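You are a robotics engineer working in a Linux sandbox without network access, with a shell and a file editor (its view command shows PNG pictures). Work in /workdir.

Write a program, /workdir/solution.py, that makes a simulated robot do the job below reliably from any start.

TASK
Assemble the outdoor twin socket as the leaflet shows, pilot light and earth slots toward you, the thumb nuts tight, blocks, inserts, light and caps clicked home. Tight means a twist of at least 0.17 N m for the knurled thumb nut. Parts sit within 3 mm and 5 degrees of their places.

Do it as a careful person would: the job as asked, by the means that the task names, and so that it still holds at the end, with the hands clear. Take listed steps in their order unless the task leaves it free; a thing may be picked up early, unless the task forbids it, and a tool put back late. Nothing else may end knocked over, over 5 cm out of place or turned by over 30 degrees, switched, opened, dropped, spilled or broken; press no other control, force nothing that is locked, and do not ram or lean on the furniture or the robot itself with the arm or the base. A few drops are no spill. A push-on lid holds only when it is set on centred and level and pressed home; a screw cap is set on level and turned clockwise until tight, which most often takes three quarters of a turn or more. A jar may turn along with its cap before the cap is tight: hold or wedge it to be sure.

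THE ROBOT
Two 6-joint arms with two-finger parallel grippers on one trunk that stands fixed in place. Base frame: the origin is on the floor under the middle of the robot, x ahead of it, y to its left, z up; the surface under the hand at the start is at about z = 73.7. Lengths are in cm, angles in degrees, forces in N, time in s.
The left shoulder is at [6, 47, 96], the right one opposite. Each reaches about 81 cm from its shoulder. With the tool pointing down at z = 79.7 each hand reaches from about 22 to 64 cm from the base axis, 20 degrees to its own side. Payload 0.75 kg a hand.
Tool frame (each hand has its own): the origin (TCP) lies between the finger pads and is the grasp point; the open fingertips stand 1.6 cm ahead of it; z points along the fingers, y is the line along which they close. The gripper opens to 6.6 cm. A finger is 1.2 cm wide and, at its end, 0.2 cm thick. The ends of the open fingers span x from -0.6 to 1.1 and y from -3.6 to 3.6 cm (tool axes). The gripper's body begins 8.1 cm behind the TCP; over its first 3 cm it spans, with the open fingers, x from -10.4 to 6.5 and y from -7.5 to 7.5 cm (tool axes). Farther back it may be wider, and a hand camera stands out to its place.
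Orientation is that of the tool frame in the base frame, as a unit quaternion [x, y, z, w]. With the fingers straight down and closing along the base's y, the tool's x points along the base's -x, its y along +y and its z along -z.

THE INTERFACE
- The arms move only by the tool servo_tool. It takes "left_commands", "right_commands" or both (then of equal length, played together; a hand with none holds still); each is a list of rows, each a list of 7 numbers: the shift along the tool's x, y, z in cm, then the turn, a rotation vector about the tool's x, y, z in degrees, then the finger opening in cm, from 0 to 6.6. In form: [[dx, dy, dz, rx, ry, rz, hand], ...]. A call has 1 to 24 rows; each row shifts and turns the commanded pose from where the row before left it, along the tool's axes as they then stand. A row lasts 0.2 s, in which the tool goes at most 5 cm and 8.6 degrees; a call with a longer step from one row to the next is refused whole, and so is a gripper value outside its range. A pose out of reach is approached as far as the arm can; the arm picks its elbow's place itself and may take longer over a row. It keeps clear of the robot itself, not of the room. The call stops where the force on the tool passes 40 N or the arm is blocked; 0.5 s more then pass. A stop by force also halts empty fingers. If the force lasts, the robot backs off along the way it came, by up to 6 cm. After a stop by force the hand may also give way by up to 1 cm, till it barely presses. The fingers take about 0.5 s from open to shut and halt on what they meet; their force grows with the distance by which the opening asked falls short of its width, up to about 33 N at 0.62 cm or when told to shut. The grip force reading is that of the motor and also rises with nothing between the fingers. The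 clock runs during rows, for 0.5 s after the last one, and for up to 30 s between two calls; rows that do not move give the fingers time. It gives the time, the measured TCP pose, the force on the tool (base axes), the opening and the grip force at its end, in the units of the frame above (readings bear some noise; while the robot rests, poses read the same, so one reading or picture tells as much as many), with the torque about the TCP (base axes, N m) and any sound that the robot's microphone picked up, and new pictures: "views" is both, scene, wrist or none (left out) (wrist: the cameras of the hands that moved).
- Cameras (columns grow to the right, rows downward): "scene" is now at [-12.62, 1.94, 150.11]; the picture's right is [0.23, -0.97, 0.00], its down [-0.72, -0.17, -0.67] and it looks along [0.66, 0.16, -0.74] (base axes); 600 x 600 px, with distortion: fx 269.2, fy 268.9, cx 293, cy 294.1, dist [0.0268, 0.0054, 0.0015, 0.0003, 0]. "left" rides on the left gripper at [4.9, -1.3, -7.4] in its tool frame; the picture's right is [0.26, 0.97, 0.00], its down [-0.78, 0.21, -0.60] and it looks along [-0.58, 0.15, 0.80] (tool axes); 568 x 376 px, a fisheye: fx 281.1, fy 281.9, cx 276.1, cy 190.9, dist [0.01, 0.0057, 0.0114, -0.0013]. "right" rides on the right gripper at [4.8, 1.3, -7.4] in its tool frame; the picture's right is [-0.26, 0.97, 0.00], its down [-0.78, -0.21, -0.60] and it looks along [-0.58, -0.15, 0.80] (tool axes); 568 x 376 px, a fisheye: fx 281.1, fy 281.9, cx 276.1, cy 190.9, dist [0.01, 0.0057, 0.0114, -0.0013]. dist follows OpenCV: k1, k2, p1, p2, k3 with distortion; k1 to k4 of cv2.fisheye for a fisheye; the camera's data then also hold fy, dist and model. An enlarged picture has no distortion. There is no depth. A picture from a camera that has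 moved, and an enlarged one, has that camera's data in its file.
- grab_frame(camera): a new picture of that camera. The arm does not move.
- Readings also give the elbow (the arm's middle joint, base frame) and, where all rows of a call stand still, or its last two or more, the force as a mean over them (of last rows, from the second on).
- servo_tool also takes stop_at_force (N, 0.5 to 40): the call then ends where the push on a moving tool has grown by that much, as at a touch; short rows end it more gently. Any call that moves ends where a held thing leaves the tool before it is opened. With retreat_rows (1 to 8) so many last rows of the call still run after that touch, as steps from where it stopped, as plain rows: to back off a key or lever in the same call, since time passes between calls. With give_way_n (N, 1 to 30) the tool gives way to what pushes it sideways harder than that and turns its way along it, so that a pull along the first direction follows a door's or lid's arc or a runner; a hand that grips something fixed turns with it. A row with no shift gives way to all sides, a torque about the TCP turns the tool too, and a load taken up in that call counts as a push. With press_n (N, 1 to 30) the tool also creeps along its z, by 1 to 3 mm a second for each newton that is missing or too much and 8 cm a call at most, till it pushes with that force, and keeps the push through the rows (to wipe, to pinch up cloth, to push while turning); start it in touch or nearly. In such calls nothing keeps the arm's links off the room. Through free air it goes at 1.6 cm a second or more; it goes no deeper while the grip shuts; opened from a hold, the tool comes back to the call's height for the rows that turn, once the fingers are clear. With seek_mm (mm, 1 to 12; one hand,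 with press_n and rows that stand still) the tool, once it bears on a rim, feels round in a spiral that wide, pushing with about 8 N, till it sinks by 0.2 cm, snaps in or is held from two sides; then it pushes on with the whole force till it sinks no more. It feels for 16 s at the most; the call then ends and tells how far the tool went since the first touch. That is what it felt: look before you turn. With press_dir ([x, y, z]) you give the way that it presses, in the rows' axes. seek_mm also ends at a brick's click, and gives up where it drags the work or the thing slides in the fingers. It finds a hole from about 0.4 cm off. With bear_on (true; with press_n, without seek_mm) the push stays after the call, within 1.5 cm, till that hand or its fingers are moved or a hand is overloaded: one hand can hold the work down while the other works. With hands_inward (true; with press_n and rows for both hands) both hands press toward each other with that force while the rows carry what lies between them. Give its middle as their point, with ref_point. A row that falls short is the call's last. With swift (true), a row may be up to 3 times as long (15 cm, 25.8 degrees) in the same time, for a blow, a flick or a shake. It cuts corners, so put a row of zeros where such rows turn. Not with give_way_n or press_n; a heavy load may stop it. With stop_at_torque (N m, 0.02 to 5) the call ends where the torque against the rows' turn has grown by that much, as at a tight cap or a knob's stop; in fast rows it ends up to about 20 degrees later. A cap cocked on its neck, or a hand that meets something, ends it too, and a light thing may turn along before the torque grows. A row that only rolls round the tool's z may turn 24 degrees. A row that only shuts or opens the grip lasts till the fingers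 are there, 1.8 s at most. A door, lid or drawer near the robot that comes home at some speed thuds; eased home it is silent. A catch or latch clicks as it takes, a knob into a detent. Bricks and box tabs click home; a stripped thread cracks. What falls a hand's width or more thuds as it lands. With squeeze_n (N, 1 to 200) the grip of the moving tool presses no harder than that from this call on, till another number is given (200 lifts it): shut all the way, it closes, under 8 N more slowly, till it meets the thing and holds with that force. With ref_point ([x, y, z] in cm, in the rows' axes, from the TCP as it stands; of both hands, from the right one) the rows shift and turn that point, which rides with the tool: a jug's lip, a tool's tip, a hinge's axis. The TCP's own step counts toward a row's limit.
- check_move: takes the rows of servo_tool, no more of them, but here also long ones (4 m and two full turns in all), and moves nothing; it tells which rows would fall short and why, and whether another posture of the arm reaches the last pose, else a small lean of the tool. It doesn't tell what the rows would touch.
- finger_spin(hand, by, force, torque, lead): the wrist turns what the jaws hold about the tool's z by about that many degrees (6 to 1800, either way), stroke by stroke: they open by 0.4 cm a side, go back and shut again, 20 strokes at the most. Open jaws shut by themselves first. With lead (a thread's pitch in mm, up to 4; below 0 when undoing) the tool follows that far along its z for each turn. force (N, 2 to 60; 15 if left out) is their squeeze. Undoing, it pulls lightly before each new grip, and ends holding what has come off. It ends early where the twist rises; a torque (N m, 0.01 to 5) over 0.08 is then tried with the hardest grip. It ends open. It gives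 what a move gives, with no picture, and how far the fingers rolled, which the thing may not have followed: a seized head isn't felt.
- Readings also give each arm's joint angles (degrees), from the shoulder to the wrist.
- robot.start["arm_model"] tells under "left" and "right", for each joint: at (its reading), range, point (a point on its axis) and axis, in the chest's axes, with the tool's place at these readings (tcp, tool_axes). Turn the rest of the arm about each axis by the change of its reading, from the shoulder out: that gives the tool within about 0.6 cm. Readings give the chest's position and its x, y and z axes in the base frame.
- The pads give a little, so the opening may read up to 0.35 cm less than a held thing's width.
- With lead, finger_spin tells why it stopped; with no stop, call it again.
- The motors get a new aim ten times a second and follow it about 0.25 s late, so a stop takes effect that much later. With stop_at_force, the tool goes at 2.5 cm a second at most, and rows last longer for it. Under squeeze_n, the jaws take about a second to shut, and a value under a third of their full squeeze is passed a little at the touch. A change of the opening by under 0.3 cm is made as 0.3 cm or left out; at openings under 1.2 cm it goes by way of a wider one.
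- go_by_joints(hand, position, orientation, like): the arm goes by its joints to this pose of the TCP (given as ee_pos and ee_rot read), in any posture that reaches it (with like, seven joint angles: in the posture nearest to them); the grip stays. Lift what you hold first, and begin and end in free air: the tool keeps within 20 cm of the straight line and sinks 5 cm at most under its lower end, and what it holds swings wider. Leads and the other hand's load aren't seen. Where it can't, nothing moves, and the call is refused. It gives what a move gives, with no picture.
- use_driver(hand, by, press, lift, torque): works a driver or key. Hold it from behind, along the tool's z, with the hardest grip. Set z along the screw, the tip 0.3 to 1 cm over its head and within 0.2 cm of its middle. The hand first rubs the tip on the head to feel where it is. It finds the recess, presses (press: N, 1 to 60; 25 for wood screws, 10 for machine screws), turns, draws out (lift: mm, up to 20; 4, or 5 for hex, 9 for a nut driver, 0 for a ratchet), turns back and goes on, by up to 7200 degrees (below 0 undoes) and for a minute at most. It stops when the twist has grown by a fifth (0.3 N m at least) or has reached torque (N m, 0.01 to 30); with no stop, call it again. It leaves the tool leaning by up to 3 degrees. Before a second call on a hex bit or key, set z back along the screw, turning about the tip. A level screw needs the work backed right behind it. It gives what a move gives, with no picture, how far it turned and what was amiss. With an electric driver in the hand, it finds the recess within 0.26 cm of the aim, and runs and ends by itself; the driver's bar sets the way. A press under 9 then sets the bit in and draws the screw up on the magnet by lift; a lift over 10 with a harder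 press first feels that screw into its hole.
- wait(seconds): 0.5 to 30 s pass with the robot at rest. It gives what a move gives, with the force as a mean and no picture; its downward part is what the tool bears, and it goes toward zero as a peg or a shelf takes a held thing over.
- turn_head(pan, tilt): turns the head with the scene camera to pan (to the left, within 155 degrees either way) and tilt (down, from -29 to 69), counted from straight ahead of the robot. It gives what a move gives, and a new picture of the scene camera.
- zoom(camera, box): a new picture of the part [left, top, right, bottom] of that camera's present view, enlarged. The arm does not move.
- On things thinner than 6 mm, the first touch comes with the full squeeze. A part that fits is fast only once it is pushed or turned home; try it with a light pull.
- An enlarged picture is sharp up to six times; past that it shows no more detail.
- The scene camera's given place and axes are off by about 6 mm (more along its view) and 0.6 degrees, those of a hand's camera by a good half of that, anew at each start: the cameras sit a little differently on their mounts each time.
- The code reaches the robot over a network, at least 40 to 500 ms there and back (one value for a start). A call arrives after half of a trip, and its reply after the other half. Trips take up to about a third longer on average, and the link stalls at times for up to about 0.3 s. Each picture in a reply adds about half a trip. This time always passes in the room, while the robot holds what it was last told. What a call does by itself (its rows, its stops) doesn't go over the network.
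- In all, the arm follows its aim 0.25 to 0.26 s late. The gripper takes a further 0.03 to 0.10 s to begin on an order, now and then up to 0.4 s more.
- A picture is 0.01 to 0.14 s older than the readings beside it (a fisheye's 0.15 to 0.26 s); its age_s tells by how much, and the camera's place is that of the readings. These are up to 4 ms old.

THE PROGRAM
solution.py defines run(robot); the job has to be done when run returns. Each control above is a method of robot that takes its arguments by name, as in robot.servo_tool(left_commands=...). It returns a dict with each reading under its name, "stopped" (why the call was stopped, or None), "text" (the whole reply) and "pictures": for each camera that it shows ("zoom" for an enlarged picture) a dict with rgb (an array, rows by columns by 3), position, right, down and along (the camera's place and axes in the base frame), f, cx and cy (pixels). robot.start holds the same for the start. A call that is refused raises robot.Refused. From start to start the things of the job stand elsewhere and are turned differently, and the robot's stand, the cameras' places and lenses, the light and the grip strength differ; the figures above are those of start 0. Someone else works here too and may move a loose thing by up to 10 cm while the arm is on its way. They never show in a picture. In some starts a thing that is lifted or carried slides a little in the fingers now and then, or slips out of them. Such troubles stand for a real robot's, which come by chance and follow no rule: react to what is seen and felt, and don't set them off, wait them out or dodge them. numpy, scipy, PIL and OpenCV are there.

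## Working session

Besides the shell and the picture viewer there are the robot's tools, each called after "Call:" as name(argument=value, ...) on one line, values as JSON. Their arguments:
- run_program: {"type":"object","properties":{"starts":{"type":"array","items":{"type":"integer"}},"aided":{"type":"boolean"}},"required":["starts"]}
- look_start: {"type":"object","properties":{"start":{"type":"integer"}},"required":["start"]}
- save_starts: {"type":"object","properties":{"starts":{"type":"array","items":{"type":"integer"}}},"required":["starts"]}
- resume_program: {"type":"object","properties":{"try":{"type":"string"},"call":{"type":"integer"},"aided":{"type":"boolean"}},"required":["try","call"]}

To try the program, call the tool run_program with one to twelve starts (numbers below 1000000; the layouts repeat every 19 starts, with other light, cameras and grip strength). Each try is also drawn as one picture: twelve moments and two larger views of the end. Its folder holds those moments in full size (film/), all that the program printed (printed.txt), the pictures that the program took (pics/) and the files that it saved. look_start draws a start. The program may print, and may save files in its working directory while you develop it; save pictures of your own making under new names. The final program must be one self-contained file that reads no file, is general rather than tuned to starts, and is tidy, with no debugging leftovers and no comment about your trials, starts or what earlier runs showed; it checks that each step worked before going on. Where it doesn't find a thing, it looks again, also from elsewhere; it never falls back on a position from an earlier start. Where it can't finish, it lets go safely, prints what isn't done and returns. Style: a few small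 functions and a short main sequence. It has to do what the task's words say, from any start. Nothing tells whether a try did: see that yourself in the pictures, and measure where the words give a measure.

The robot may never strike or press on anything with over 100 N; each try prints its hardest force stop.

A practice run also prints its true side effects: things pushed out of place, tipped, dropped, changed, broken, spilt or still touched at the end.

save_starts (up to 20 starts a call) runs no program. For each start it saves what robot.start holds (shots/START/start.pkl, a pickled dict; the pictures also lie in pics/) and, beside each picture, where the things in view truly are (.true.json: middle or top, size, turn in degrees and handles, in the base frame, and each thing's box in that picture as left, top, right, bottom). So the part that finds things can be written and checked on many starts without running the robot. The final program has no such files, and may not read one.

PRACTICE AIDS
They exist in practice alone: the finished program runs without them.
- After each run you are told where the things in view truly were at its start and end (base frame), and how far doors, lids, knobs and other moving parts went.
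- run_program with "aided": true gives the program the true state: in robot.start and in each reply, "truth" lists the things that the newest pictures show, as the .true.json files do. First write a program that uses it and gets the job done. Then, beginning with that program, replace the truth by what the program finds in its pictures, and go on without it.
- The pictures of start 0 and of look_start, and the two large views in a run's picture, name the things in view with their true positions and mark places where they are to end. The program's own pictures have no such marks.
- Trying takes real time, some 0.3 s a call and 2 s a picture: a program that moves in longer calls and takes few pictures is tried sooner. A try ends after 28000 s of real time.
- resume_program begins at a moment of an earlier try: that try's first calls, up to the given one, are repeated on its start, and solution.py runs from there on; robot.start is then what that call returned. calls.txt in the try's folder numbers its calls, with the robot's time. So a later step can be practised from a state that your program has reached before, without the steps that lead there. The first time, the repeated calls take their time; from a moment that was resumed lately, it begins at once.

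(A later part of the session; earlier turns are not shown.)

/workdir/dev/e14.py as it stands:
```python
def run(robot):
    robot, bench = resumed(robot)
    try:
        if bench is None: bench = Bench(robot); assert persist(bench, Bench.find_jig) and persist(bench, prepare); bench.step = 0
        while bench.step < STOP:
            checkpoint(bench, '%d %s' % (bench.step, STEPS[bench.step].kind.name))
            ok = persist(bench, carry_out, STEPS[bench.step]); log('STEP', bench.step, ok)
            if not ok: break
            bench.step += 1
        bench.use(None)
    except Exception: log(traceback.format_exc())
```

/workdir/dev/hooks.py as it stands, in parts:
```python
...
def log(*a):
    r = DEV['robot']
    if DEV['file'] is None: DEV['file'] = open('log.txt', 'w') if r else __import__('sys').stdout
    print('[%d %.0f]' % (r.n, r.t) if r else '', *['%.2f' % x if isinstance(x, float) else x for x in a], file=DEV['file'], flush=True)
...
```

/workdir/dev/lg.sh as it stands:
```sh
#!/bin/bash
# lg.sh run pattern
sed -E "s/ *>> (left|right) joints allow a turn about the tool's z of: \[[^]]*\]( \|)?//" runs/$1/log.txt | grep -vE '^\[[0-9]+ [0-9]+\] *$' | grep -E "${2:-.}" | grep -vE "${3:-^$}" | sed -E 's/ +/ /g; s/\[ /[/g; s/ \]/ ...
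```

Call:
run_program(starts=[70,61,95,97,102,103], aided=true)

```text
start 70: the program ran to its end; ended at 1994 s after 1035 calls; force stops 0; side effects: none; picture: runs/024_start70/film.png
truly, at the start (base frame, cm): orange gasket middle [38.0, 24.6, 76.3], turned -86.0 degrees; blue socket panel middle [53.0, 25.6, 77.1], turned -86.0 degrees; grey cable grommet middle [49.4, -14.9, 76.4], turned 155.0 degrees; grey cable grommet middle [43.7, -12.9, 76.4], turned 111.0 degrees; red terminal block middle [35.4, -23.5, 75.7], turned -63.0 degrees; blue terminal block middle [37.6, -33.3, 75.7], turned 117.0 degrees; green terminal block middle [37.1, -19.2, 75.7], turned -108.0 degrees; knurled thumb nut middle [52.7, -41.3, 74.5], turned 121.0 degrees; knurled thumb nut middle [60.5, 5.0, 75.5], turned -80.0 degrees; knurled thumb nut middle [46.9, -33.6, 75.5], turned 123.0 degrees; knurled thumb nut middle [51.7, -27.9, 75.5], turned -89.0 degrees; cream socket insert middle [62.6, -1.1, 76.6], turned -40.0 degrees; grey weather cap middle [62.8, -28.1, 76.1], turned -86.0 degrees; cream socket insert middle [62.8, -15.4, 76.6], turned -101.0 degrees; grey weather cap middle [37.8, -4.4, 76.1], turned 48.0 degrees; red pilot light middle [44.2, -25.7, 75.7], turned 172.0 degrees
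truly, at the end (base frame, cm): orange gasket middle [49.7, 1.4, 80.9], turned 94.0 degrees; blue socket panel middle [49.8, 1.4, 82.2], turned -86.0 degrees; grey cable grommet middle [50.3, -6.9, 79.1], turned 93.0 degrees; grey cable grommet middle [49.2, 9.7, 79.1], turned 94.0 degrees; red terminal block middle [49.4, 5.8, 76.5], turned 94.0 degrees; blue terminal block middle [49.7, 1.4, 76.5], turned 94.0 degrees; green terminal block middle [50.0, -3.0, 76.5], turned 93.0 degrees; knurled thumb nut middle [46.2, -6.5, 82.6], turned -150.0 degrees; knurled thumb nut middle [45.1, 8.7, 82.6], turned -169.0 degrees; knurled thumb nut middle [53.3, 9.3, 82.6], turned 90.0 degrees; knurled thumb nut middle [54.3, -5.9, 82.6], turned -151.0 degrees; cream socket insert middle [50.0, -1.6, 82.5], turned -86.0 degrees; grey weather cap middle [49.6, 4.4, 83.2], turned -70.0 degrees; grey weather cap middle [50.0, -1.6, 83.2], turned 167.0 degrees; red pilot light middle [46.2, 1.1, 82.1], turned -134.0 degrees

start 61: the program ran to its end; ended at 2107 s after 1100 calls; force stops 0; side effects: none; picture: runs/024_start61/film.png
truly, at the start (base frame, cm): orange gasket middle [36.3, 29.0, 75.7], turned -85.0 degrees; blue socket panel middle [51.3, 30.3, 76.5], turned -85.0 degrees; grey cable grommet middle [57.3, 2.9, 75.8], turned 141.0 degrees; grey cable grommet middle [44.7, -5.9, 75.8], turned 6.0 degrees; red terminal block middle [37.0, -28.8, 75.1], turned -128.0 degrees; blue terminal block middle [32.9, -22.8, 75.1], turned -149.0 degrees; green terminal block middle [32.6, -13.8, 75.1], turned 122.0 degrees; knurled thumb nut middle [62.1, -12.6, 74.9], turned -8.0 degrees; knurled thumb nut middle [62.9, -4.6, 74.9], turned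 -141.0 degrees; knurled thumb nut middle [45.0, -26.9, 74.9], turned -26.0 degrees; knurled thumb nut middle [49.8, -28.5, 74.9], turned 161.0 degrees; cream socket insert middle [61.0, 16.6, 76.0], turned -80.0 degrees; grey weather cap middle [63.1, -19.5, 75.6], turned 135.0 degrees; cream socket insert middle [52.3, -35.2, 75.0], turned 141.0 degrees; grey weather cap middle [32.9, -2.7, 75.6], turned 173.0 degrees; red pilot light middle [46.4, -17.4, 75.1], turned -36.0 degrees
truly, at the end (base frame, cm): orange gasket middle [48.4, 6.0, 80.3], turned -85.0 degrees; blue socket panel middle [48.4, 6.0, 81.6], turned -85.0 degrees; grey cable grommet middle [47.7, 14.2, 78.5], turned -85.0 degrees; grey cable grommet middle [49.2, -2.3, 78.5], turned -85.0 degrees; red terminal block middle [48.1, 10.3, 75.9], turned 95.0 degrees; blue terminal block middle [48.5, 5.9, 75.9], turned -84.0 degrees; green terminal block middle [48.9, 1.6, 75.9], turned -84.0 degrees; knurled thumb nut middle [53.2, -1.3, 82.0], turned 41.0 degrees; knurled thumb nut middle [43.7, 13.1, 82.0], turned -103.0 degrees; knurled thumb nut middle [51.8, 13.9, 82.0], turned 111.0 degrees; knurled thumb nut middle [45.1, -2.0, 82.0], turned -155.0 degrees; cream socket insert middle [48.7, 3.0, 81.9], turned -85.0 degrees; grey weather cap middle [48.1, 8.9, 82.7], turned 135.0 degrees; cream socket insert middle [48.1, 8.9, 81.9], turned -85.0 degrees; grey weather cap middle [48.7, 3.0, 82.7], turned 173.0 degrees; red pilot light middle [44.8, 5.6, 81.6], turned -118.0 degrees

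start 95: the program ran to its end; ended at 2061 s after 1015 calls; force stops 0; side effects: none; picture: runs/024_start95/film.png
truly, at the start (base frame, cm): orange gasket middle [34.6, 40.2, 77.3], turned -87.0 degrees; blue socket panel middle [49.6, 40.9, 78.0], turned -87.0 degrees; grey cable grommet middle [38.6, 28.5, 77.4], turned -88.0 degrees; grey cable grommet middle [62.0, 12.0, 75.4], turned -5.0 degrees; red terminal block middle [34.0, -9.8, 76.6], turned 95.0 degrees; blue terminal block middle [28.6, -3.2, 76.6], turned -28.0 degrees; green terminal block middle [33.0, -0.9, 77.0], turned -87.0 degrees; knurled thumb nut middle [38.9, -19.4, 76.5], turned -117.0 degrees; knurled thumb nut middle [39.0, -10.0, 76.5], turned 167.0 degrees; knurled thumb nut middle [47.1, -14.2, 76.5], turned -87.0 degrees; cream socket insert middle [56.3, 4.2, 77.5], turned -77.0 degrees; grey weather cap middle [47.7, -23.2, 76.1], turned -100.0 degrees; cream socket insert middle [49.4, 3.6, 77.5], turned -73.0 degrees; grey weather cap middle [34.7, 5.9, 77.1], turned 34.0 degrees; red pilot light middle [40.9, -15.1, 76.6], turned -123.0 degrees; blue socket housing middle [45.7, 16.7, 79.6], turned -87.0 degrees
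truly, at the end (base frame, cm): orange gasket middle [45.8, 16.7, 81.9], turned -87.0 degrees; blue socket panel middle [45.8, 16.7, 83.1], turned -87.0 degrees; grey cable grommet middle [45.4, 25.1, 80.0], turned -87.0 degrees; grey cable grommet middle [46.2, 8.4, 80.0], turned 93.0 degrees; red terminal block middle [45.6, 21.1, 77.4], turned 93.0 degrees; blue terminal block middle [45.8, 16.7, 77.4], turned 93.0 degrees; green terminal block middle [46.0, 12.3, 77.4], turned 93.0 degrees; knurled thumb nut middle [42.0, 8.9, 83.6], turned 82.0 degrees; knurled thumb nut middle [41.3, 24.1, 83.6], turned 176.0 degrees; knurled thumb nut middle [50.2, 9.3, 83.6], turned -112.0 degrees; knurled thumb nut middle [49.5, 24.5, 83.6], turned 134.0 degrees; cream socket insert middle [45.7, 19.7, 83.4], turned -87.0 degrees; grey weather cap middle [45.7, 19.7, 84.2], turned 171.0 degrees; cream socket insert middle [46.0, 13.7, 83.4], turned -87.0 degrees; grey weather cap middle [46.0, 13.7, 84.2], turned 49.0 degrees; red pilot light middle [42.2, 16.5, 83.1], turned 123.0 degrees

start 97: the program ran to its end; ended at 2176 s after 1136 calls; force stops 0; side effects: none; picture: runs/024_start97/film.png
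truly, at the start (base frame, cm): orange gasket middle [43.8, 25.8, 75.5], turned -97.0 degrees; blue socket panel middle [58.7, 24.0, 76.2], turned -97.0 degrees; grey cable grommet middle [34.3, -36.4, 74.6], turned 180.0 degrees; grey cable grommet middle [58.5, -39.9, 74.6], turned 29.0 degrees; red terminal block middle [31.6, -15.3, 74.8], turned 106.0 degrees; blue terminal block middle [35.1, -20.3, 74.8], turned 119.0 degrees; green terminal block middle [35.4, -14.5, 75.2], turned -97.0 degrees; knurled thumb nut middle [35.6, -1.8, 74.7], turned -8.0 degrees; knurled thumb nut middle [55.9, 13.0, 74.7], turned -61.0 degrees; knurled thumb nut middle [47.1, -22.4, 74.7], turned -84.0 degrees; knurled thumb nut middle [39.4, -31.6, 74.7], turned -160.0 degrees; cream socket insert middle [59.4, -12.2, 75.7], turned -80.0 degrees; grey weather cap middle [45.5, -39.0, 74.3], turned -114.0 degrees; cream socket insert middle [38.2, -37.5, 74.7], turned 84.0 degrees; grey weather cap middle [42.9, -15.7, 75.3], turned -110.0 degrees; red pilot light middle [46.6, -30.4, 74.8], turned 172.0 degrees
truly, at the end (base frame, cm): orange gasket middle [50.8, 0.8, 80.1], turned 83.0 degrees; blue socket panel middle [50.8, 0.8, 81.3], turned -97.0 degrees; grey cable grommet middle [51.9, 9.1, 78.2], turned -97.0 degrees; grey cable grommet middle [49.8, -7.5, 78.2], turned -97.0 degrees; red terminal block middle [51.4, 5.2, 75.6], turned 83.0 degrees; blue terminal block middle [50.9, 0.8, 75.6], turned -98.0 degrees; green terminal block middle [50.3, -3.5, 75.6], turned -97.0 degrees; knurled thumb nut middle [55.9, 7.9, 81.8], turned 37.0 degrees; knurled thumb nut middle [47.7, 8.9, 81.8], turned 60.0 degrees; knurled thumb nut middle [54.0, -7.2, 81.8],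 turned 74.0 degrees; knurled thumb nut middle [45.8, -6.2, 81.8], turned -32.0 degrees; grey weather cap middle [51.2, 3.8, 82.4], turned 111.0 degrees; cream socket insert middle [51.2, 3.8, 81.6], turned -98.0 degrees; grey weather cap middle [50.4, -2.2, 82.4], turned 145.0 degrees; red pilot light middle [47.2, 1.3, 81.3], turned 174.0 degrees; white face plate middle [48.8, -70.0, 74.8], turned -97.0 degrees

start 102: the program ran to its end; ended at 2424 s after 1239 calls; force stops 0; side effects: none; picture: runs/024_start102/film.png
truly, at the start (base frame, cm): orange gasket middle [41.3, 30.8, 77.3], turned -92.0 degrees; blue socket panel middle [56.3, 30.2, 78.1], turned -92.0 degrees; grey cable grommet middle [55.0, -14.8, 77.4], turned -41.0 degrees; grey cable grommet middle [32.9, -0.6, 77.4], turned -38.0 degrees; red terminal block middle [32.0, -15.1, 76.7], turned 21.0 degrees; blue terminal block middle [35.7, -22.0, 77.1], turned -92.0 degrees; green terminal block middle [36.1, -10.0, 77.1], turned -92.0 degrees; knurled thumb nut middle [61.9, -10.1, 76.5], turned 143.0 degrees; knurled thumb nut middle [41.8, -32.8, 75.5], turned 106.0 degrees; knurled thumb nut middle [49.3, -19.6, 76.5], turned -92.0 degrees; knurled thumb nut middle [47.9, -23.4, 76.5], turned 74.0 degrees; cream socket insert middle [63.3, 5.9, 77.6], turned 122.0 degrees; grey weather cap middle [57.6, -25.4, 77.1], turned -92.0 degrees; cream socket insert middle [33.1, -31.0, 76.6], turned -76.0 degrees; grey weather cap middle [36.6, 7.9, 77.1], turned 12.0 degrees; red pilot light middle [40.3, -25.6, 76.7], turned -104.0 degrees
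truly, at the end (base frame, cm): orange gasket middle [50.2, 6.2, 81.9], turned -92.0 degrees; blue socket panel middle [50.1, 6.2, 83.2], turned -92.0 degrees; grey cable grommet middle [50.5, 14.6, 80.1], turned 88.0 degrees; red terminal block middle [50.4, 10.7, 77.5], turned 88.0 degrees; blue terminal block middle [50.2, 6.3, 77.5], turned -92.0 degrees; green terminal block middle [50.0, 1.9, 77.5], turned -92.0 degrees; knurled thumb nut middle [46.4, 14.0, 83.6], turned -140.0 degrees; knurled thumb nut middle [45.8, -1.2, 83.6], turned 44.0 degrees; knurled thumb nut middle [54.0, -1.5, 83.6], turned 49.0 degrees; knurled thumb nut middle [54.6, 13.7, 83.6], turned 124.0 degrees; cream socket insert middle [50.0, 3.2, 83.5], turned -93.0 degrees; grey weather cap middle [50.3, 9.2, 84.2], turned 177.0 degrees; cream socket insert middle [50.3, 9.2, 83.5], turned -93.0 degrees; grey weather cap middle [50.0, 3.2, 84.2], turned -138.0 degrees; red pilot light middle [46.5, 6.4, 83.1], turned 116.0 degrees; white face plate middle [54.0, -64.3, 76.6], turned -92.0 degrees

start 103: the program ran to its end; ended at 2701 s after 1330 calls; force stops 0; side effects: none; picture: runs/024_start103/film.png
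truly, at the start (base frame, cm): orange gasket middle [37.1, 27.8, 75.5], turned -87.0 degrees; blue socket panel middle [52.1, 28.7, 76.3], turned -87.0 degrees; grey cable grommet middle [50.8, -14.3, 75.6], turned 51.0 degrees; grey cable grommet middle [35.1, -35.0, 74.6], turned -71.0 degrees; red terminal block middle [34.0, -22.7, 74.9], turned 153.0 degrees; blue terminal block middle [33.1, -15.4, 74.9], turned -83.0 degrees; green terminal block middle [31.9, -27.9, 74.9], turned 169.0 degrees; knurled thumb nut middle [37.7, 15.9, 74.7], turned 131.0 degrees; knurled thumb nut middle [58.8, 11.7, 74.7], turned 41.0 degrees; knurled thumb nut middle [50.0, -21.5, 74.7], turned -87.0 degrees; knurled thumb nut middle [50.2, -29.3, 74.7], turned -108.0 degrees; cream socket insert middle [57.4, -8.2, 75.8], turned 25.0 degrees; grey weather cap middle [63.0, -26.2, 75.3], turned 25.0 degrees; cream socket insert middle [39.4, -7.7, 75.8], turned 44.0 degrees; grey weather cap middle [59.6, 0.9, 75.3], turned 22.0 degrees; red pilot light middle [43.9, -30.0, 74.9], turned -15.0 degrees
truly, at the end (base frame, cm): orange gasket middle [48.5, 4.4, 80.1], turned -87.0 degrees; blue socket panel middle [48.5, 4.4, 81.4], turned -87.0 degrees; grey cable grommet middle [49.0, -3.9, 78.3], turned 93.0 degrees; red terminal block middle [48.3, 8.8, 75.7], turned 93.0 degrees; blue terminal block middle [48.6, 4.4, 75.7], turned 93.0 degrees; green terminal block middle [48.8, 0.0, 75.7], turned -87.0 degrees; knurled thumb nut middle [44.1, 11.8, 81.8], turned -82.0 degrees; knurled thumb nut middle [52.2, 12.2, 81.8], turned 96.0 degrees; knurled thumb nut middle [53.1, -3.0, 81.8], turned 53.0 degrees; knurled thumb nut middle [44.9, -3.4, 81.8], turned -38.0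 degrees; cream socket insert middle [48.7, 1.4, 81.7], turned -87.0 degrees; grey weather cap middle [48.3, 7.4, 82.4], turned -171.0 degrees; cream socket insert middle [48.3, 7.4, 81.7], turned -87.0 degrees; grey weather cap middle [48.7, 1.4, 82.4], turned -59.0 degrees; red pilot light middle [44.9, 4.2, 81.3], turned -123.0 degrees
```

```bash
cd /workdir; cat > dev/sum.sh <<'EOF'
#!/bin/bash
for r in runs/$1*; do n=${r#runs/}; echo "== $n snaps $(grep -c 'heard: snap' $r/log.txt) pecks $(grep -c ' peck ' $r/log.txt) grips $(grep -c gripped $r/log.txt) strokes $(grep -c ' stroke ' $r/log.txt) $(grep CHECKPOINT $r/log.txt | tail -1)"
dev/lg.sh $n 'SETBACK|GONE|SHOVED|SLID|heard|Trace|Error|make room|>>' 'heard: snap$' | cut -c1-150
echo "   wring: $(grep wring $r/log.txt | sed -E 's/.*wring \[([^]]*)\].*/\1/' | awk '{m=0;for(i=1;i<=NF;i++)if($i>m)m=$i; printf "%s ",m}')  click N: $(grep -A1 'heard: snap' $r/log.txt | grep push | sed -E 's/.*\[([^]]*)\].*/\1/' | awk '{printf "%.0f ",$3}')"; done
EOF
chmod +x dev/sum.sh; dev/sum.sh 024
```

```text
== 024_start102 snaps 8 pecks 42 grips 26 strokes 64 [1179 2305] CHECKPOINT 15 cap cpu 261
[171 358] SETBACK it is not where it was 
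[190 369] GONE red block [-10.89 -7. 1.14] False
[478 957] >> stopped in row 21 (left hand): the torque grew by the amount asked; the commanded pose is now the measured one
[758 1469] SETBACK it is not in its seat 
[770 1487] SHOVED 0.47 0.65 [0.1 0.26 -0.75 -0.05 -6.71 0.42]
[770 1487] SETBACK the box has tipped 
[810 1582] SHOVED 0.44 0.78 [0.12 0.14 -0.53 0.53 6.42 0.29]
[810 1582] SETBACK the box has tipped 
[823 1601] SHOVED 0.51 0.70 [0.07 0.26 -1.39 -0.12 -0.06 0.93]
[862 1688] >> stopped in row 3 (left hand): the torque grew by the amount asked; the commanded pose is now the measured one
[984 1947] >> stopped in row 4 (right hand): the torque grew by the amount asked; the commanded pose is now the measured one
   wring: 0.39 0.39 0.37 0.32   click N: 23 7 24 16 19 17 22 22 
== 024_start103 snaps 8 pecks 54 grips 28 strokes 57 [1276 2584] CHECKPOINT 15 cap cpu 290
[94 235] #031_held 0.87 [-0.04 0.02 -0. 10.68 1.07 6.16] n 137 w 5.71 SLID
[187 425] SETBACK it is not where it was 
[516 1092] >> stopped in row 17 (left hand): the torque grew by the amount asked; the commanded pose is now the measured one
[525 1110] >> stopped in row 3 (left hand): the held thing left the tool; the commanded pose is now the measured one
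[525 1110] SETBACK stopped in row 3 (left hand): the held thing left the tool; the commanded pose is now the measured one 
[548 1149] >> stopped in row 3 (left hand): the torque grew by the amount asked; the commanded pose is now the measured one
[556 1163] >> stopped in row 3 (left hand): the held thing left the tool; the commanded pose is now the measured one
[556 1163] SETBACK stopped in row 3 (left hand): the held thing left the tool; the commanded pose is now the measured one 
[580 1202] >> stopped in row 3 (left hand): the torque grew by the amount asked; the commanded pose is now the measured one
[588 1216] >> stopped in row 3 (left hand): the held thing left the tool; the commanded pose is now the measured one
[588 1216] SETBACK stopped in row 3 (left hand): the held thing left the tool; the commanded pose is now the measured one 
[611 1254] >> stopped in row 3 (left hand): the torque grew by the amount asked; the commanded pose is now the measured one
[720 1424] SETBACK it does not go on 
[920 1811] >> stopped in row 10 (right hand): the torque grew by the amount asked; the commanded pose is now the measured one
[1102 2256] >> stopped in row 11 (right hand): the torque grew by the amount asked; the commanded pose is now the measured one
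   wring: 0.36 0.38 0.38 0.33   click N: 21 22 17 23 22 23 17 17 
== 024_start61 snaps 8 pecks 22 grips 25 strokes 58 [1042 2001] CHECKPOINT 15 cap cpu 246
[79 195] #028_held 0.92 [0.03 0.01 0.07 -13.34 0.13 15.01] n 135 w 3.53 SLID
[247 493] SETBACK it is not where it was 
[265 504] GONE green block [-9.89 -3.94 1.21] False
[508 971] >> stopped in row 17 (left hand): the torque grew by the amount asked; the commanded pose is now the measured one
[675 1287] >> stopped in row 3 (right hand): the torque grew by the amount asked; the commanded pose is now the measured one
[884 1724] >> stopped in row 13 (right hand): the torque grew by the amount asked; the commanded pose is now the measured one
   wring: 0.34 0.35 0.36 0.38   click N: 22 23 18 20 18 23 18 19 
== 024_start70 snaps 8 pecks 20 grips 25 strokes 64 [1006 1943] CHECKPOINT 15 cap cpu 245
[74 173] #027_held 0.68 [0.03 0.01 -0.07 -7.28 1.77 4.2] n 82 w 2.06 SLID
[98 230] #031_held 0.74 [0.06 0.01 -0.07 4.89 0.48 -5.55] n 244 w 4.44 SLID
[473 928] >> stopped in row 17 (left hand): the torque grew by the amount asked; the commanded pose is now the measured one
[616 1216] >> stopped in row 11 (right hand): the torque grew by the amount asked; the commanded pose is now the measured one
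[766 1515] >> stopped in row 6 (left hand): the torque grew by the amount asked; the commanded pose is now the measured one
[863 1719] >> stopped in row 4 (right hand): the torque grew by the amount asked; the commanded pose is now the measured one
   wring: 0.38 0.37 0.32 0.36   click N: 24 17 28 22 22 23 24 22 
== 024_start95 snaps 9 pecks 19 grips 25 strokes 41 [959 1952] CHECKPOINT 15 cap cpu 212
[445 896] >> stopped in row 15 (left hand): the torque grew by the amount asked; the commanded pose is now the measured one
[559 1156] >> stopped in row 6 (left hand): the torque grew by the amount asked; the commanded pose is now the measured one
[670 1398] >> stopped in row 18 (left hand): the torque grew by the amount asked; the commanded pose is now the measured one
[768 1624] >> stopped in row 2 (left hand): the torque grew by the amount asked; the commanded pose is now the measured one
[838 1737] >> heard: pop
[867 1791] SETBACK the hand does not get there 
   wring: 0.36 0.34 0.25 0.34   click N: 20 30 22 22 25 21 24 21 20 
== 024_start97 snaps 8 pecks 30 grips 23 strokes 60 [1107 2122] CHECKPOINT 15 cap cpu 240
[191 368] >> left hand out of reach, approached as far as the arm can: row 2 (row 2: joint 2 at its end (1 is at the shoulder); short by 0.8 cm and 1.
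[191 368] SETBACK out of reach 
[242 452] SHOVED 0.44 0.82 [0.01 0.28 0.6 3.99 0.03 -0.08]
[242 452] SETBACK the box has tipped 
[280 511] SETBACK it is not where it was 
[324 578] make room insert [-7.87 -39.59 0.68]
[397 710] SHOVED 0.42 0.75 [-0.06 -0.16 -0.61 -3.95 0.13 0.38]
[397 710] SETBACK the box has tipped 
[565 1047] >> stopped in row 7 (left hand): the torque grew by the amount asked; the commanded pose is now the measured one
[709 1347] >> stopped in row 3 (right hand): the torque grew by the amount asked; the commanded pose is now the measured one
[859 1657] >> stopped in row 11 (left hand): the torque grew by the amount asked; the commanded pose is now the measured one
[941 1852] >> stopped in row 3 (right hand): the torque grew by the amount asked; the commanded pose is now the measured one
[1072 2067] #308_held 0.56 [0.04 0.05 -0.28 -0.05 -5.74 0.41] n 108 w 1.42 SLID
   wring: 0.33 0.34 0.24 0.41   click N: 21 17 22 23 28 16 17 18 
```

View /workdir/runs/024_start103/film.png

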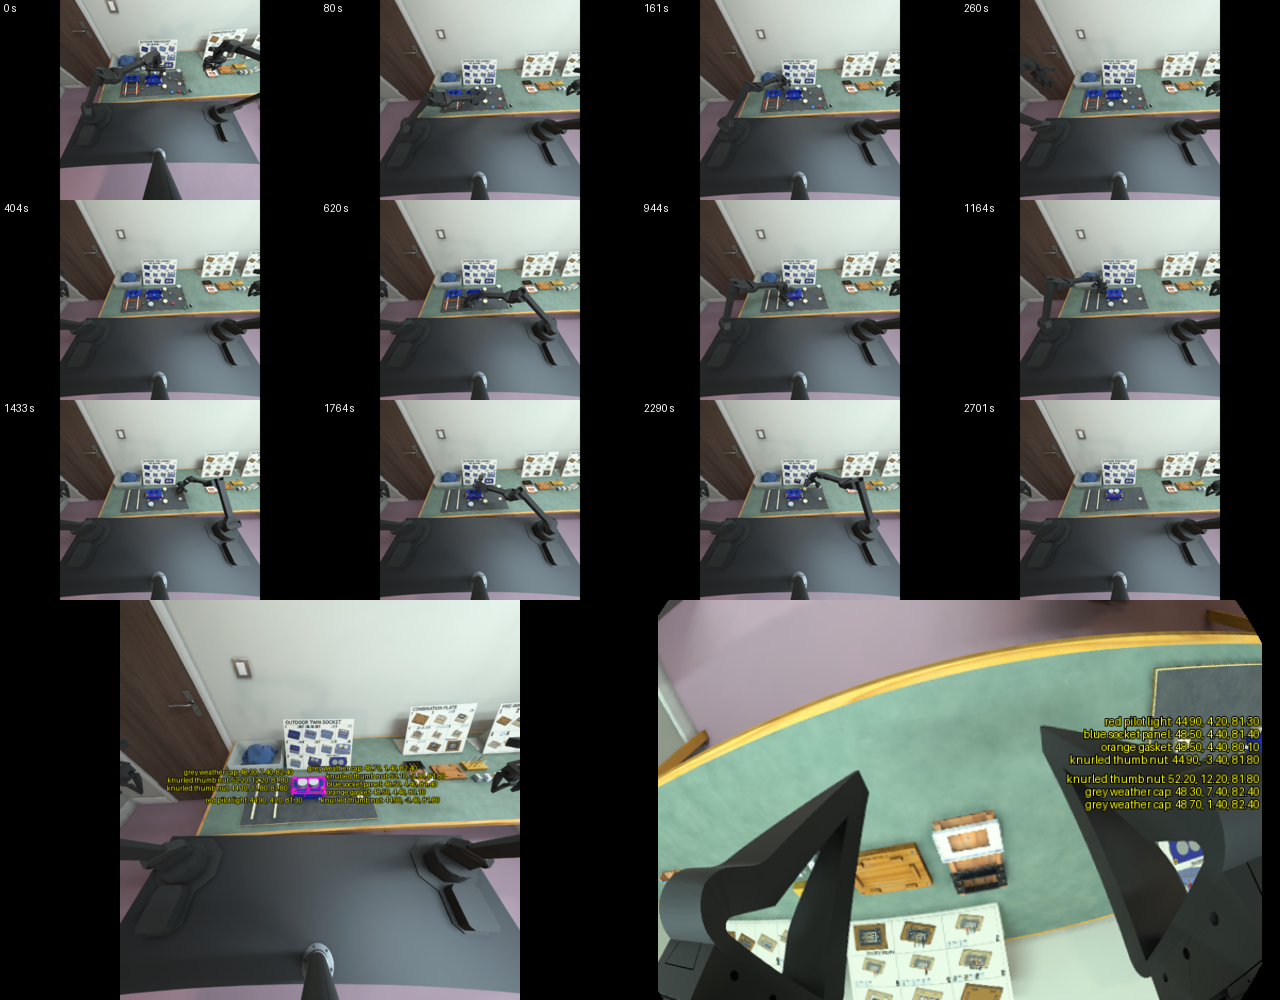

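```bash
cd /workdir; dev/lg.sh 024_start97 . 'settle' | awk -F'[][ ]' '$2>=178 && $2<=262' | cut -c1-210
```

```text
[178 348] gripped 1.52 of 1.60 force 33.40 off [-0. 0. 0.04 -0. -0.27 -0.]
[180 349] #053_held 0.73 [-0.04 0.04 0.18 1.54 4.26 0.43] n 179 w 1.52 
[180 349] place 0 2 15.48 [0. -4.4 0.41 0. 0. 0.] [-38. 72. 31. -39. 62. -105.]
[184 357] #054_held 0.73 [0.03 -0. -0.01 -0.06 1.86 -0.14] n 174 w 1.52 
[184 357] #055_box 0.82 209 [0.02 0.02 -0.03 -0.04 0.03 0.01]
[186 361] peck [-0.17 0.15 -0.51] [-0.08 -0.49 -0.05] [3.3 -2.3 1.]
[187 361] #056_held 0.75 [-0.03 0. 0.04 -0.06 -0.13 -0.23] n 161 w 1.52 
[187 361] #057_box 0.79 171 [-0.03 -0. -0. -0.04 0.03 -0.01]
[187 361] seen [-0.16 0.15 -0.55 0.05 -0.31 0.1] -0.55
[189 365] push 6 [-0.14 -4.27 0.56] [3.4 -2.5 8.7] 1.52
[190 367] push 11 [-0.14 -4.26 0.55] [7.7 -6.9 13.2] 1.52
[191 368] >> left hand out of reach, approached as far as the arm can: row 2 (row 2: joint 2 at its end (1 is at the shoulder); short by 0.8 cm and 1.0 degrees)
[191 368] SETBACK out of reach 
[196 376] #058_held 0.74 [0.04 -0.02 -0.12 1.93 -0.65 0.02] n 183 w 1.52 
[201 383] put [-0.04 -0.08 -0.03]
[202 384] limp [-13.55 -17.08 1.06] [-2.3 2.2 2.1] [-0.11 -0.04 0.01]
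[226 417] #059_examine green block tilt 0 [0.5 0.79 0.35 0.73 0.19 0.49]
[226 417] plan left cost 20.9 take 5.5 w 1.60 tilt 42 skew [-0. -0. -0.] [-56. 62. 54. -47. 38. -106.]
[232 436] #060_pick 0.70 223 [0.08 -0.1 -0.24 0.12 -0.17 0.55]
[236 443] gripped 1.52 of 1.60 force 32.70 off [-0.11 0. 0.16 0. -0.13 0.]
[238 445] #061_held 0.73 [0.01 0.02 -0.09 1.43 -1.02 0.21] n 186 w 1.52 
[238 445] place 0 2 15.41 [0. -4.4 0.41 0. 0. 0.] [-37. 70. 38. -47. 58. -97.]
[242 452] #062_held 0.69 [0.02 -0. -0.02 0.15 -0.07 -0.05] n 190 w 1.52 
[242 452] SHOVED 0.44 0.82 [0.01 0.28 0.6 3.99 0.03 -0.08]
[242 452] SETBACK the box has tipped 
[247 461] #063_held 0.72 [-0.01 -0.01 0.01 0.12 0.07 0.27] n 192 w 1.52 
[249 465] put [0.13 -0.09 0.13]
[250 466] limp [-13.42 -17.25 0.97] [2.4 -4.9 -0.7] [0.03 0.01 -0.04]
```

```bash
cd /workdir; dev/lg.sh 024_start102 . 'settle' | awk -F'[][ ]' '$2>=735 && $2<=826' | sed -E 's/T .*\] -?[0-9.]+ [0-9]+ (\[[^]]*\] -?[0-9.]+ [0-9]+ P)/T \1/' | cut -c1-170
```

```text
[736 1441] #236_held 0.74 [0. 0. 0.01 0.04 0.57 -0.] n 68 w 2.04 
[736 1441] #237_box 0.39 133 [0.18 -0.05 0.17 -0.05 -0.2 -0.52]
[743 1451] peck [-0.1 -0.33 0.6] [-10. -0.6 4.2]
[744 1451] #238_held 0.73 [0.01 -0.01 -0.03 0.04 -3.53 -0.03] n 68 w 2.04 
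[744 1451] #239_box 0.44 134 [0.17 0. 0.08 0.18 -0.17 -0.46]
[744 1451] seen [-0.34 0.18 0.54 -2.83 -2.67 0.23] T [4.01 7.62 2.4] 133.0 4 P [50.1, 6.2, 83.9] -93.0 4
[746 1454] peck [-0.11 -0.24 0.54] [-9.2 -3.4 2.3]
[747 1454] #240_held 0.79 [0.01 0. 0. 0.11 1.23 -0.] n 68 w 2.04 
[747 1454] #241_box 0.44 131 [0.05 0.01 0.11 0.15 -0.14 -0.3]
[747 1454] seen [-0.28 0.13 0.45 -2.48 -2.61 0.08] T [4.11 7.63 2.3] 133.0 3 P [50.2, 6.2, 84.0] -93.0 3
[749 1458] peck [0.07 -0.1 0.44] [-4. -6.3 4.2]
[750 1458] #242_held 0.74 [0.01 0.01 0.03 0.3 2.6 -0.02] n 68 w 2.04 
[750 1458] #243_box 0.57 117 [-0.09 -0.1 0.45 0.6 -0.23 -0.29]
[750 1458] seen [0.09 -0.09 -0.01 -1.88 -1.76 0.03] T [4.21 7.63 1.8] 133.0 2 P [50.3, 6.3, 84.2] -93.0 2
[752 1462] peck [0.03 0.03 0.09] [-6.4 -1.9 -3.6]
[753 1462] #244_held 0.74 [0.01 -0.01 -0.02 0.33 -0.48 -0.08] n 68 w 2.04 
[753 1462] #245_box 0.55 116 [-0.09 -0.01 0.16 0.3 -0.11 -0.15]
[753 1462] seen [0.09 -0.09 -0.06 -2.18 -1.75 0.24] T [4.11 7.63 2.] 133.0 2 P [50.3, 6.3, 84.2] -93.0 2
[754 1464] first stroke 10 [0.19 0.03 0.38 -0.99 -0.22 0.2] [-2.2 -5.9 -3.1] [-0.19 -0.27 0.06]
[755 1465] limp [4.18 7.86 8.05] [0.5 -6.6 -6.9] [-0.14 0.06 0.01]
[758 1469] #246_box 0.00 0 [0. 0. 0. 0. 0. 0.]
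[758 1469] #247_inspect nut 0.46 15 0.04 [0.16 0.09 0.54 0.05 -0.06 0.2]
[758 1469] SETBACK it is not in its seat 
[770 1487] SHOVED 0.47 0.65 [0.1 0.26 -0.75 -0.05 -6.71 0.42]
[770 1487] SETBACK the box has tipped 
[782 1506] #248_box 0.65 344 [-0.1 0.07 0.14 -0.05 0.04 -0.45]
[782 1506] #249_inspect nut 0.80 104 0.42 [0.07 0.01 0.36 0.91 0.08 0.19]
[783 1506] #250_box 0.66 345 [-0.02 0. 0.06 -0.06 0.03 -0.05]
[783 1506] #251_inspect nut 0.79 104 0.42 [0.08 -0.01 0.31 0.53 0.28 0.2]
[783 1506] arc left 315 tilt 6.71 [-33. 50. 49. -2. 78. -150. -33. 50. 49. -2. 78. 164.]
[786 1514] #252_box 0.74 301 [0.04 -0.01 -0.01 -0.03 0.14 0.29]
[786 1514] #253_inspect nut 0.80 102 0.42 [0.04 0.06 0.48 0.79 0.35 0.19]
[786 1514] truth T [3.9 7.71 2.4] 132.0 7 P [49.6, 6.5, 83.7] -93.0 7
[791 1525] stroke False False [0.3 -0.07 0.16 -0.34 -0.36 45.75] [4.4 -3.6 0.4] [0.06 -0.06 0.06] 2.04
[794 1532] #254_box 0.71 279 [0.06 -0.04 -0.01 -0.04 0.05 -0.06]
[794 1532] #255_inspect nut 0.78 102 0.41 [0.03 0.05 0.33 0.83 0.9 0.23]
[794 1532] truth T [4.01 7.62 2.4] 178.0 7 P [49.6, 6.5, 83.7] -93.0 7
[796 1541] stroke False False [0.02 0.01 0.04 -0.03 -0.02 45.47] [2.5 -1.8 0.6] [0.15 -0.15 0.07] 2.07
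[799 1548] #256_box 0.74 268 [-0.04 -0. -0.02 -0.01 0.12 0.01]
[799 1548] #257_inspect nut 0.79 102 0.42 [0.01 0.07 0.27 1.06 0.95 0.23]
[799 1548] truth T [4.01 7.62 2.3] -136.0 7 P [49.6, 6.5, 83.7] -93.0 7
[802 1559] stroke False False [0.1 -0. -0.02 -0.25 -0.28 45.11] [2.7 -2.1 1.3] [0.06 -0.18 0.04] 2.04
[805 1566] #258_box 0.70 255 [-0.03 -0.03 0.01 -0.02 0.15 0.04]
[805 1566] #259_inspect nut 0.77 103 0.41 [0.02 0.06 0.19 0.63 0.5 0.03]
[805 1566] truth T [4.01 7.62 2.2] -91.0 7 P [49.6, 6.5, 83.7] -93.0 7
[807 1575] stroke False False [0. 0.09 -0.38 -0.1 -0.13 45.87] [6.3 -4.4 -1.9] [-0.21 -0.14 0.05] 2.07
[810 1582] SHOVED 0.44 0.78 [0.12 0.14 -0.53 0.53 6.42 0.29]
[810 1582] SETBACK the box has tipped 
[823 1601] SHOVED 0.51 0.70 [0.07 0.26 -1.39 -0.12 -0.06 0.93]
[823 1601] #260_box 0.70 517 [0.07 0.26 -1.39 -0.12 -0.06 0.93]
[823 1601] #261_inspect nut 0.85 104 0.46 [0.06 0.03 -0.2 1.37 -0.49 -0.]
[824 1601] #262_box 0.70 491 [-0.01 0.01 -0.33 0.11 0.09 0.03]
[824 1601] #263_inspect nut 0.84 104 0.46 [0.09 0.01 0.01 1.53 -0.92 -0.01]
[824 1601] arc left 150 tilt 30.00 [-42. 57. 42. 25. 83. -89. -22. 55. 45. -36. 81. 92.]
```

```bash
cd /workdir; wc -l src/*.py; ls runs | tail -12; cat dev/build.sh; cat dev/sum.sh; cat dev/lg.sh
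```

```text
  160 src/a_geom.py
   31 src/b_kin.py
  186 src/c_view.py
  258 src/d_models.py
  134 src/e_find.py
  154 src/f_arm.py
  207 src/g_plan.py
  261 src/h_bench.py
  161 src/i_act.py
   88 src/j_nut.py
  190 src/k_main.py
 1830 total
023_start20
023_start24
023_start25
023_start41
023_start61
023_start70
024_start102
024_start103
024_start61
024_start70
024_start95
024_start97
#!/bin/bash
# build.sh STOP  -> dev build
cd /workdir; (cat src/*.py dev/hooks.py; echo "STOP = ${1:-16}"; cat ${2:-dev/e14.py}) > solution.py; python -c "exec(open('/workdir/solution.py').read())"
#!/bin/bash
for r in runs/$1*; do n=${r#runs/}; echo "== $n snaps $(grep -c 'heard: snap' $r/log.txt) pecks $(grep -c ' peck ' $r/log.txt) grips $(grep -c gripped $r/log.txt) strokes $(grep -c ' stroke ' $r/log.txt) $(grep CHECKPOINT $r/log.txt | tail -1)"
dev/lg.sh $n 'SETBACK|GONE|SHOVED|SLID|heard|Trace|Error|make room|>>' 'heard: snap$' | cut -c1-150
echo "   wring: $(grep wring $r/log.txt | sed -E 's/.*wring \[([^]]*)\].*/\1/' | awk '{m=0;for(i=1;i<=NF;i++)if($i>m)m=$i; printf "%s ",m}')  click N: $(grep -A1 'heard: snap' $r/log.txt | grep push | sed -E 's/.*\[([^]]*)\].*/\1/' | awk '{printf "%.0f ",$3}')"; done
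#!/bin/bash
# lg.sh run pattern
sed -E "s/ *>> (left|right) joints allow a turn about the tool's z of: \[[^]]*\]( \|)?//" runs/$1/log.txt | grep -vE '^\[[0-9]+ [0-9]+\] *$' | grep -E "${2:-.}" | grep -vE "${3:-^$}" | sed -E 's/ +/ /g; s/\[ /[/g; s/ \]/]/g' | cut -c1-200
```

```bash
cd /workdir; cat src/k_main.py
```

```text
# ---------------------------------------------------------------- the job

def fetch(bench, part, goals):
    """Takes a part so that it can go to one of the goals; gives the hold and that goal."""
    for _ in range(5):
        bench.confirm(part)
        plan = plan_moves(bench.arms, bench.relief(part), part, goals)
        reach_for(bench, part, plan)
        hold = Hold(bench, part, plan)
        best = np.argmin(plan.costs + hold.costs_at(plan.poses).clip(0, 12) / 2)
        log('place', best, len(goals), plan.costs[best], untwist(plan.poses[best]), hold.arm.joints_at(plan.poses[best] @ hold.grasp).round())  # DEV
        if best < len(goals):
            return hold, goals[best]
        hold.put_down(plan.poses[best])
    raise Setback('no grasp takes it to its place')


def set_aside(bench, part):
    """Moves a part to a near place where one arm gets at it well, off the patch that both arms share."""
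    far = reaches(bench.arms)
    penalties = (far - 59).clip(0) / 2 + norm(PLACES - part.middle, axis=1) / 8 + 2 * (far.max(0) < 62)
    goals = free_poses(bench.relief(), part.kind, HEADINGS @ part.kind.stops[0], [*penalties] * 2)
    if not len(goals):
        raise Setback('there is no room for it')
    hold, pose = fetch(bench, part, goals)
    hold.put_down(pose)


def take_cost(bench, part, steps_done=(), without=()):
    things = bench.things(part, *without) + [(step.kind.shape, step.goal) for step in steps_done]
    return takes(bench.arms, Relief(things), part)[0].min()


def make_room(bench, part):
    """Sets aside a neighbour if the hands hardly get at a part for it."""
    near = [other for other in bench.loose() if other.kind.radius < 5 and norm(other.middle - part.middle) < 9]
    if take_cost(bench, part) > take_cost(bench, part, without=near) + 7:
        easiest = min(near, key=lambda other: take_cost(bench, other) + norm(other.middle - part.middle))
        log('make room', easiest.kind.name, easiest.middle)  # DEV
        if easiest is not part:
            set_aside(bench, easiest)


def get_rid_of(bench, hold):
    """Puts down what is still in the fingers, if it can where it lay before; tells whether that came off."""
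    part, arm = hold.part, hold.arm
    with contextlib.suppress(*TROUBLE):
        poses = np.r_[[hold.origin], stops_for(bench.arms, bench.relief(part), part.kind)]
        for _ in range(3 * hold.has_it()):
            costs = hold.costs_at(poses) + sum(20 * (norm((poses - spot)[:, :2, 3], axis=1) < 6) for spot in hold.spots)
            costs[0] -= 3
            with contextlib.suppress(Blocked):
                arm.slide(shift(3 * Z) @ arm.pose)
                hold.put_down(poses[costs.argmin()])
                return True
    with contextlib.suppress(*TROUBLE):
        hold.let_go()
    return False


def recover(bench):
    """After a setback: frees and lifts the hands, and sees what has moved."""
    if bench.hold:
        part = bench.hold.part
        part.dropped, bench.hold = not get_rid_of(bench, bench.hold), None
    for arm in bench.arms:
        with contextlib.suppress(*TROUBLE):
            if not arm.resting:
                arm.grip(max(arm.opening, arm.width + PLAY * (arm.opening == 0)))
                arm.slide(above(arm.pose, 3))
    with contextlib.suppress(*TROUBLE):
        bench.take_stock()


def clear_the_back(bench):
    """Brings forward the parts that are hard to get at, or will be as the socket grows."""
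    for _ in range(8):
        threatened = {}
        for part in bench.loose():
            if norm(part.middle) < 20 and part.middle[0] > 0:
                last = max(k for k, step in enumerate(STEPS) if step.kind is part.kind)
                if take_cost(bench, part, STEPS[:last]) > 5:
                    threatened[part] = take_cost(bench, part)
        log('threatened', [(p.kind.name, p.middle, round(c, 1)) for p, c in threatened.items()])  # DEV
        if np.isinf(min(threatened.values(), default=np.inf)):
            return
        try:
            set_aside(bench, min(threatened, key=threatened.get))
        except Setback:
            log('SETBACK', traceback.format_exc().split(':')[-1].strip())  # DEV
            recover(bench)


def push_home(bench, part, most):
    """Presses on the top of a seated part with the fingertips; gives the arm."""
    kind, relief = part.kind, bench.relief()
    spots = carry(part.pose, kind.height * Z[None] if kind.radius < 5 else rect(4.65, 5.6, min(kind.height, PLATE)))
    poses = turn(Z, np.arange(0, 360, 20))[:, None, None] @ turn(Y, np.arange(0, 46, 5))[:, None] @ HEADINGS[::2]
    tools = shift(spots[spots[:, 2].argmax()] + .9 * Z) @ poses.reshape(-1, 4, 4) @ DOWN @ shift(-TIP)
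    costs = np.array([hold_costs(arm, relief, tools, np.array([.6 - PLAY])) for arm in bench.arms])
    which, best = np.unravel_index(costs.argmin(), costs.shape)
    arm, tool = bench.arms[which], tools[best]
    if np.isinf(costs.min()):
        raise Setback('the fingers do not get at it')
    bench.use(arm)
    arm.opening, arm.clicked = .6, False
    travel(arm, relief, arm.joints_at(above(tool, 2)))
    bench.sight_box(arm, arm.look(part.middle, 8))
    settle(arm, tool, TIP, (.15, .15, .3))
    arm.slide(above(tool, -.9), .1, trust=0)
    press(arm, bench.box, TIP, most)
    arm.slide(above(tool, 3))
    arm.grip(OPEN)
    part.clicked = arm.clicked
    return arm


def bring(bench, part, step):
    """Takes a loose part to its seat and presses it in; gives the arm."""
    make_room(bench, part)
    hold, goal = fetch(bench, part, step.goal @ part.kind.twins)
    arm, hold.arm.clicked = hold.arm, False
    if part.kind is NUT:
        start_nut(hold, goal, step.entry)
    else:
        hold.insert(goal, step.entry)
        press(arm, bench.box, inv(hold.grasp)[:3, 3] if step.clicks else TIP, 29 if step.clicks else 10)
    hold.let_go()
    part.clicked = arm.clicked
    return arm


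def finish(bench, arm, part, step):
    """Makes sure that a seated part is home: tight, clicked or level. What bears three hard pushes has clicked unheard."""
    for pushes in range(4):
        off = bench.inspect(arm, part, step)
        if off is None:
            raise Setback('it is not in its seat')
        if part.kind is NUT:
            return tighten(bench, part, step)
        if part.clicked and step.clicks or pushes >= 3 * step.clicks and off[2] < .25 and norm(off[3:5]) < 4:
            return
        arm = push_home(bench, part, 34 if step.clicks else 14)
    raise Setback('it does not go home')


def carry_out(bench, listed):
    """Does one step of the leaflet, from where an earlier attempt has left the part."""
    step = listed._replace(goal=bench.box @ listed.goal)
    part, arm = bench.nearest(step.kind, step.goal), None
    if part.at_box:
        for looker, _ in itertools.islice(bench.close_ups(part.middle, 13 + step.kind.radius, 8), 1):
            arm = None if bench.inspect(looker, part, step) is None else looker
    finish(bench, arm or bring(bench, part, step), part, step)
    part.pose, part.fitted = step.goal, True


def prepare(bench):
    """Finds all parts, calibrates the arms and makes sure that the parts stay within reach."""
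    bench.survey()
    for arm in bench.arms:
        bench.calibrate(arm)
    bench.search(KIT, EVERYWHERE[1:])
    clear_the_back(bench)


def persist(bench, action, *details):
    """Does something, trying anew after setbacks; tells whether it is done."""
    for arm in bench.arms:
        arm.tried.clear()
    for _ in range(10):
        try:
            action(bench, *details)
            return True
        except TROUBLE as why:
            log('SETBACK', why, '' if isinstance(why, Setback) else traceback.format_exc())  # DEV
            trouble = why
            recover(bench)
    print(f'Giving up: {trouble}.')
    return False


def run(robot):
    bench = Bench(robot)
    ready = persist(bench, Bench.find_jig) and persist(bench, prepare)
    left = list(itertools.dropwhile(lambda step: ready and persist(bench, carry_out, step), STEPS))
    persist(bench, Bench.use, None)
    print('Not done: ' + ', '.join(step.kind.name for step in left) if left else 'The socket is assembled.')
```

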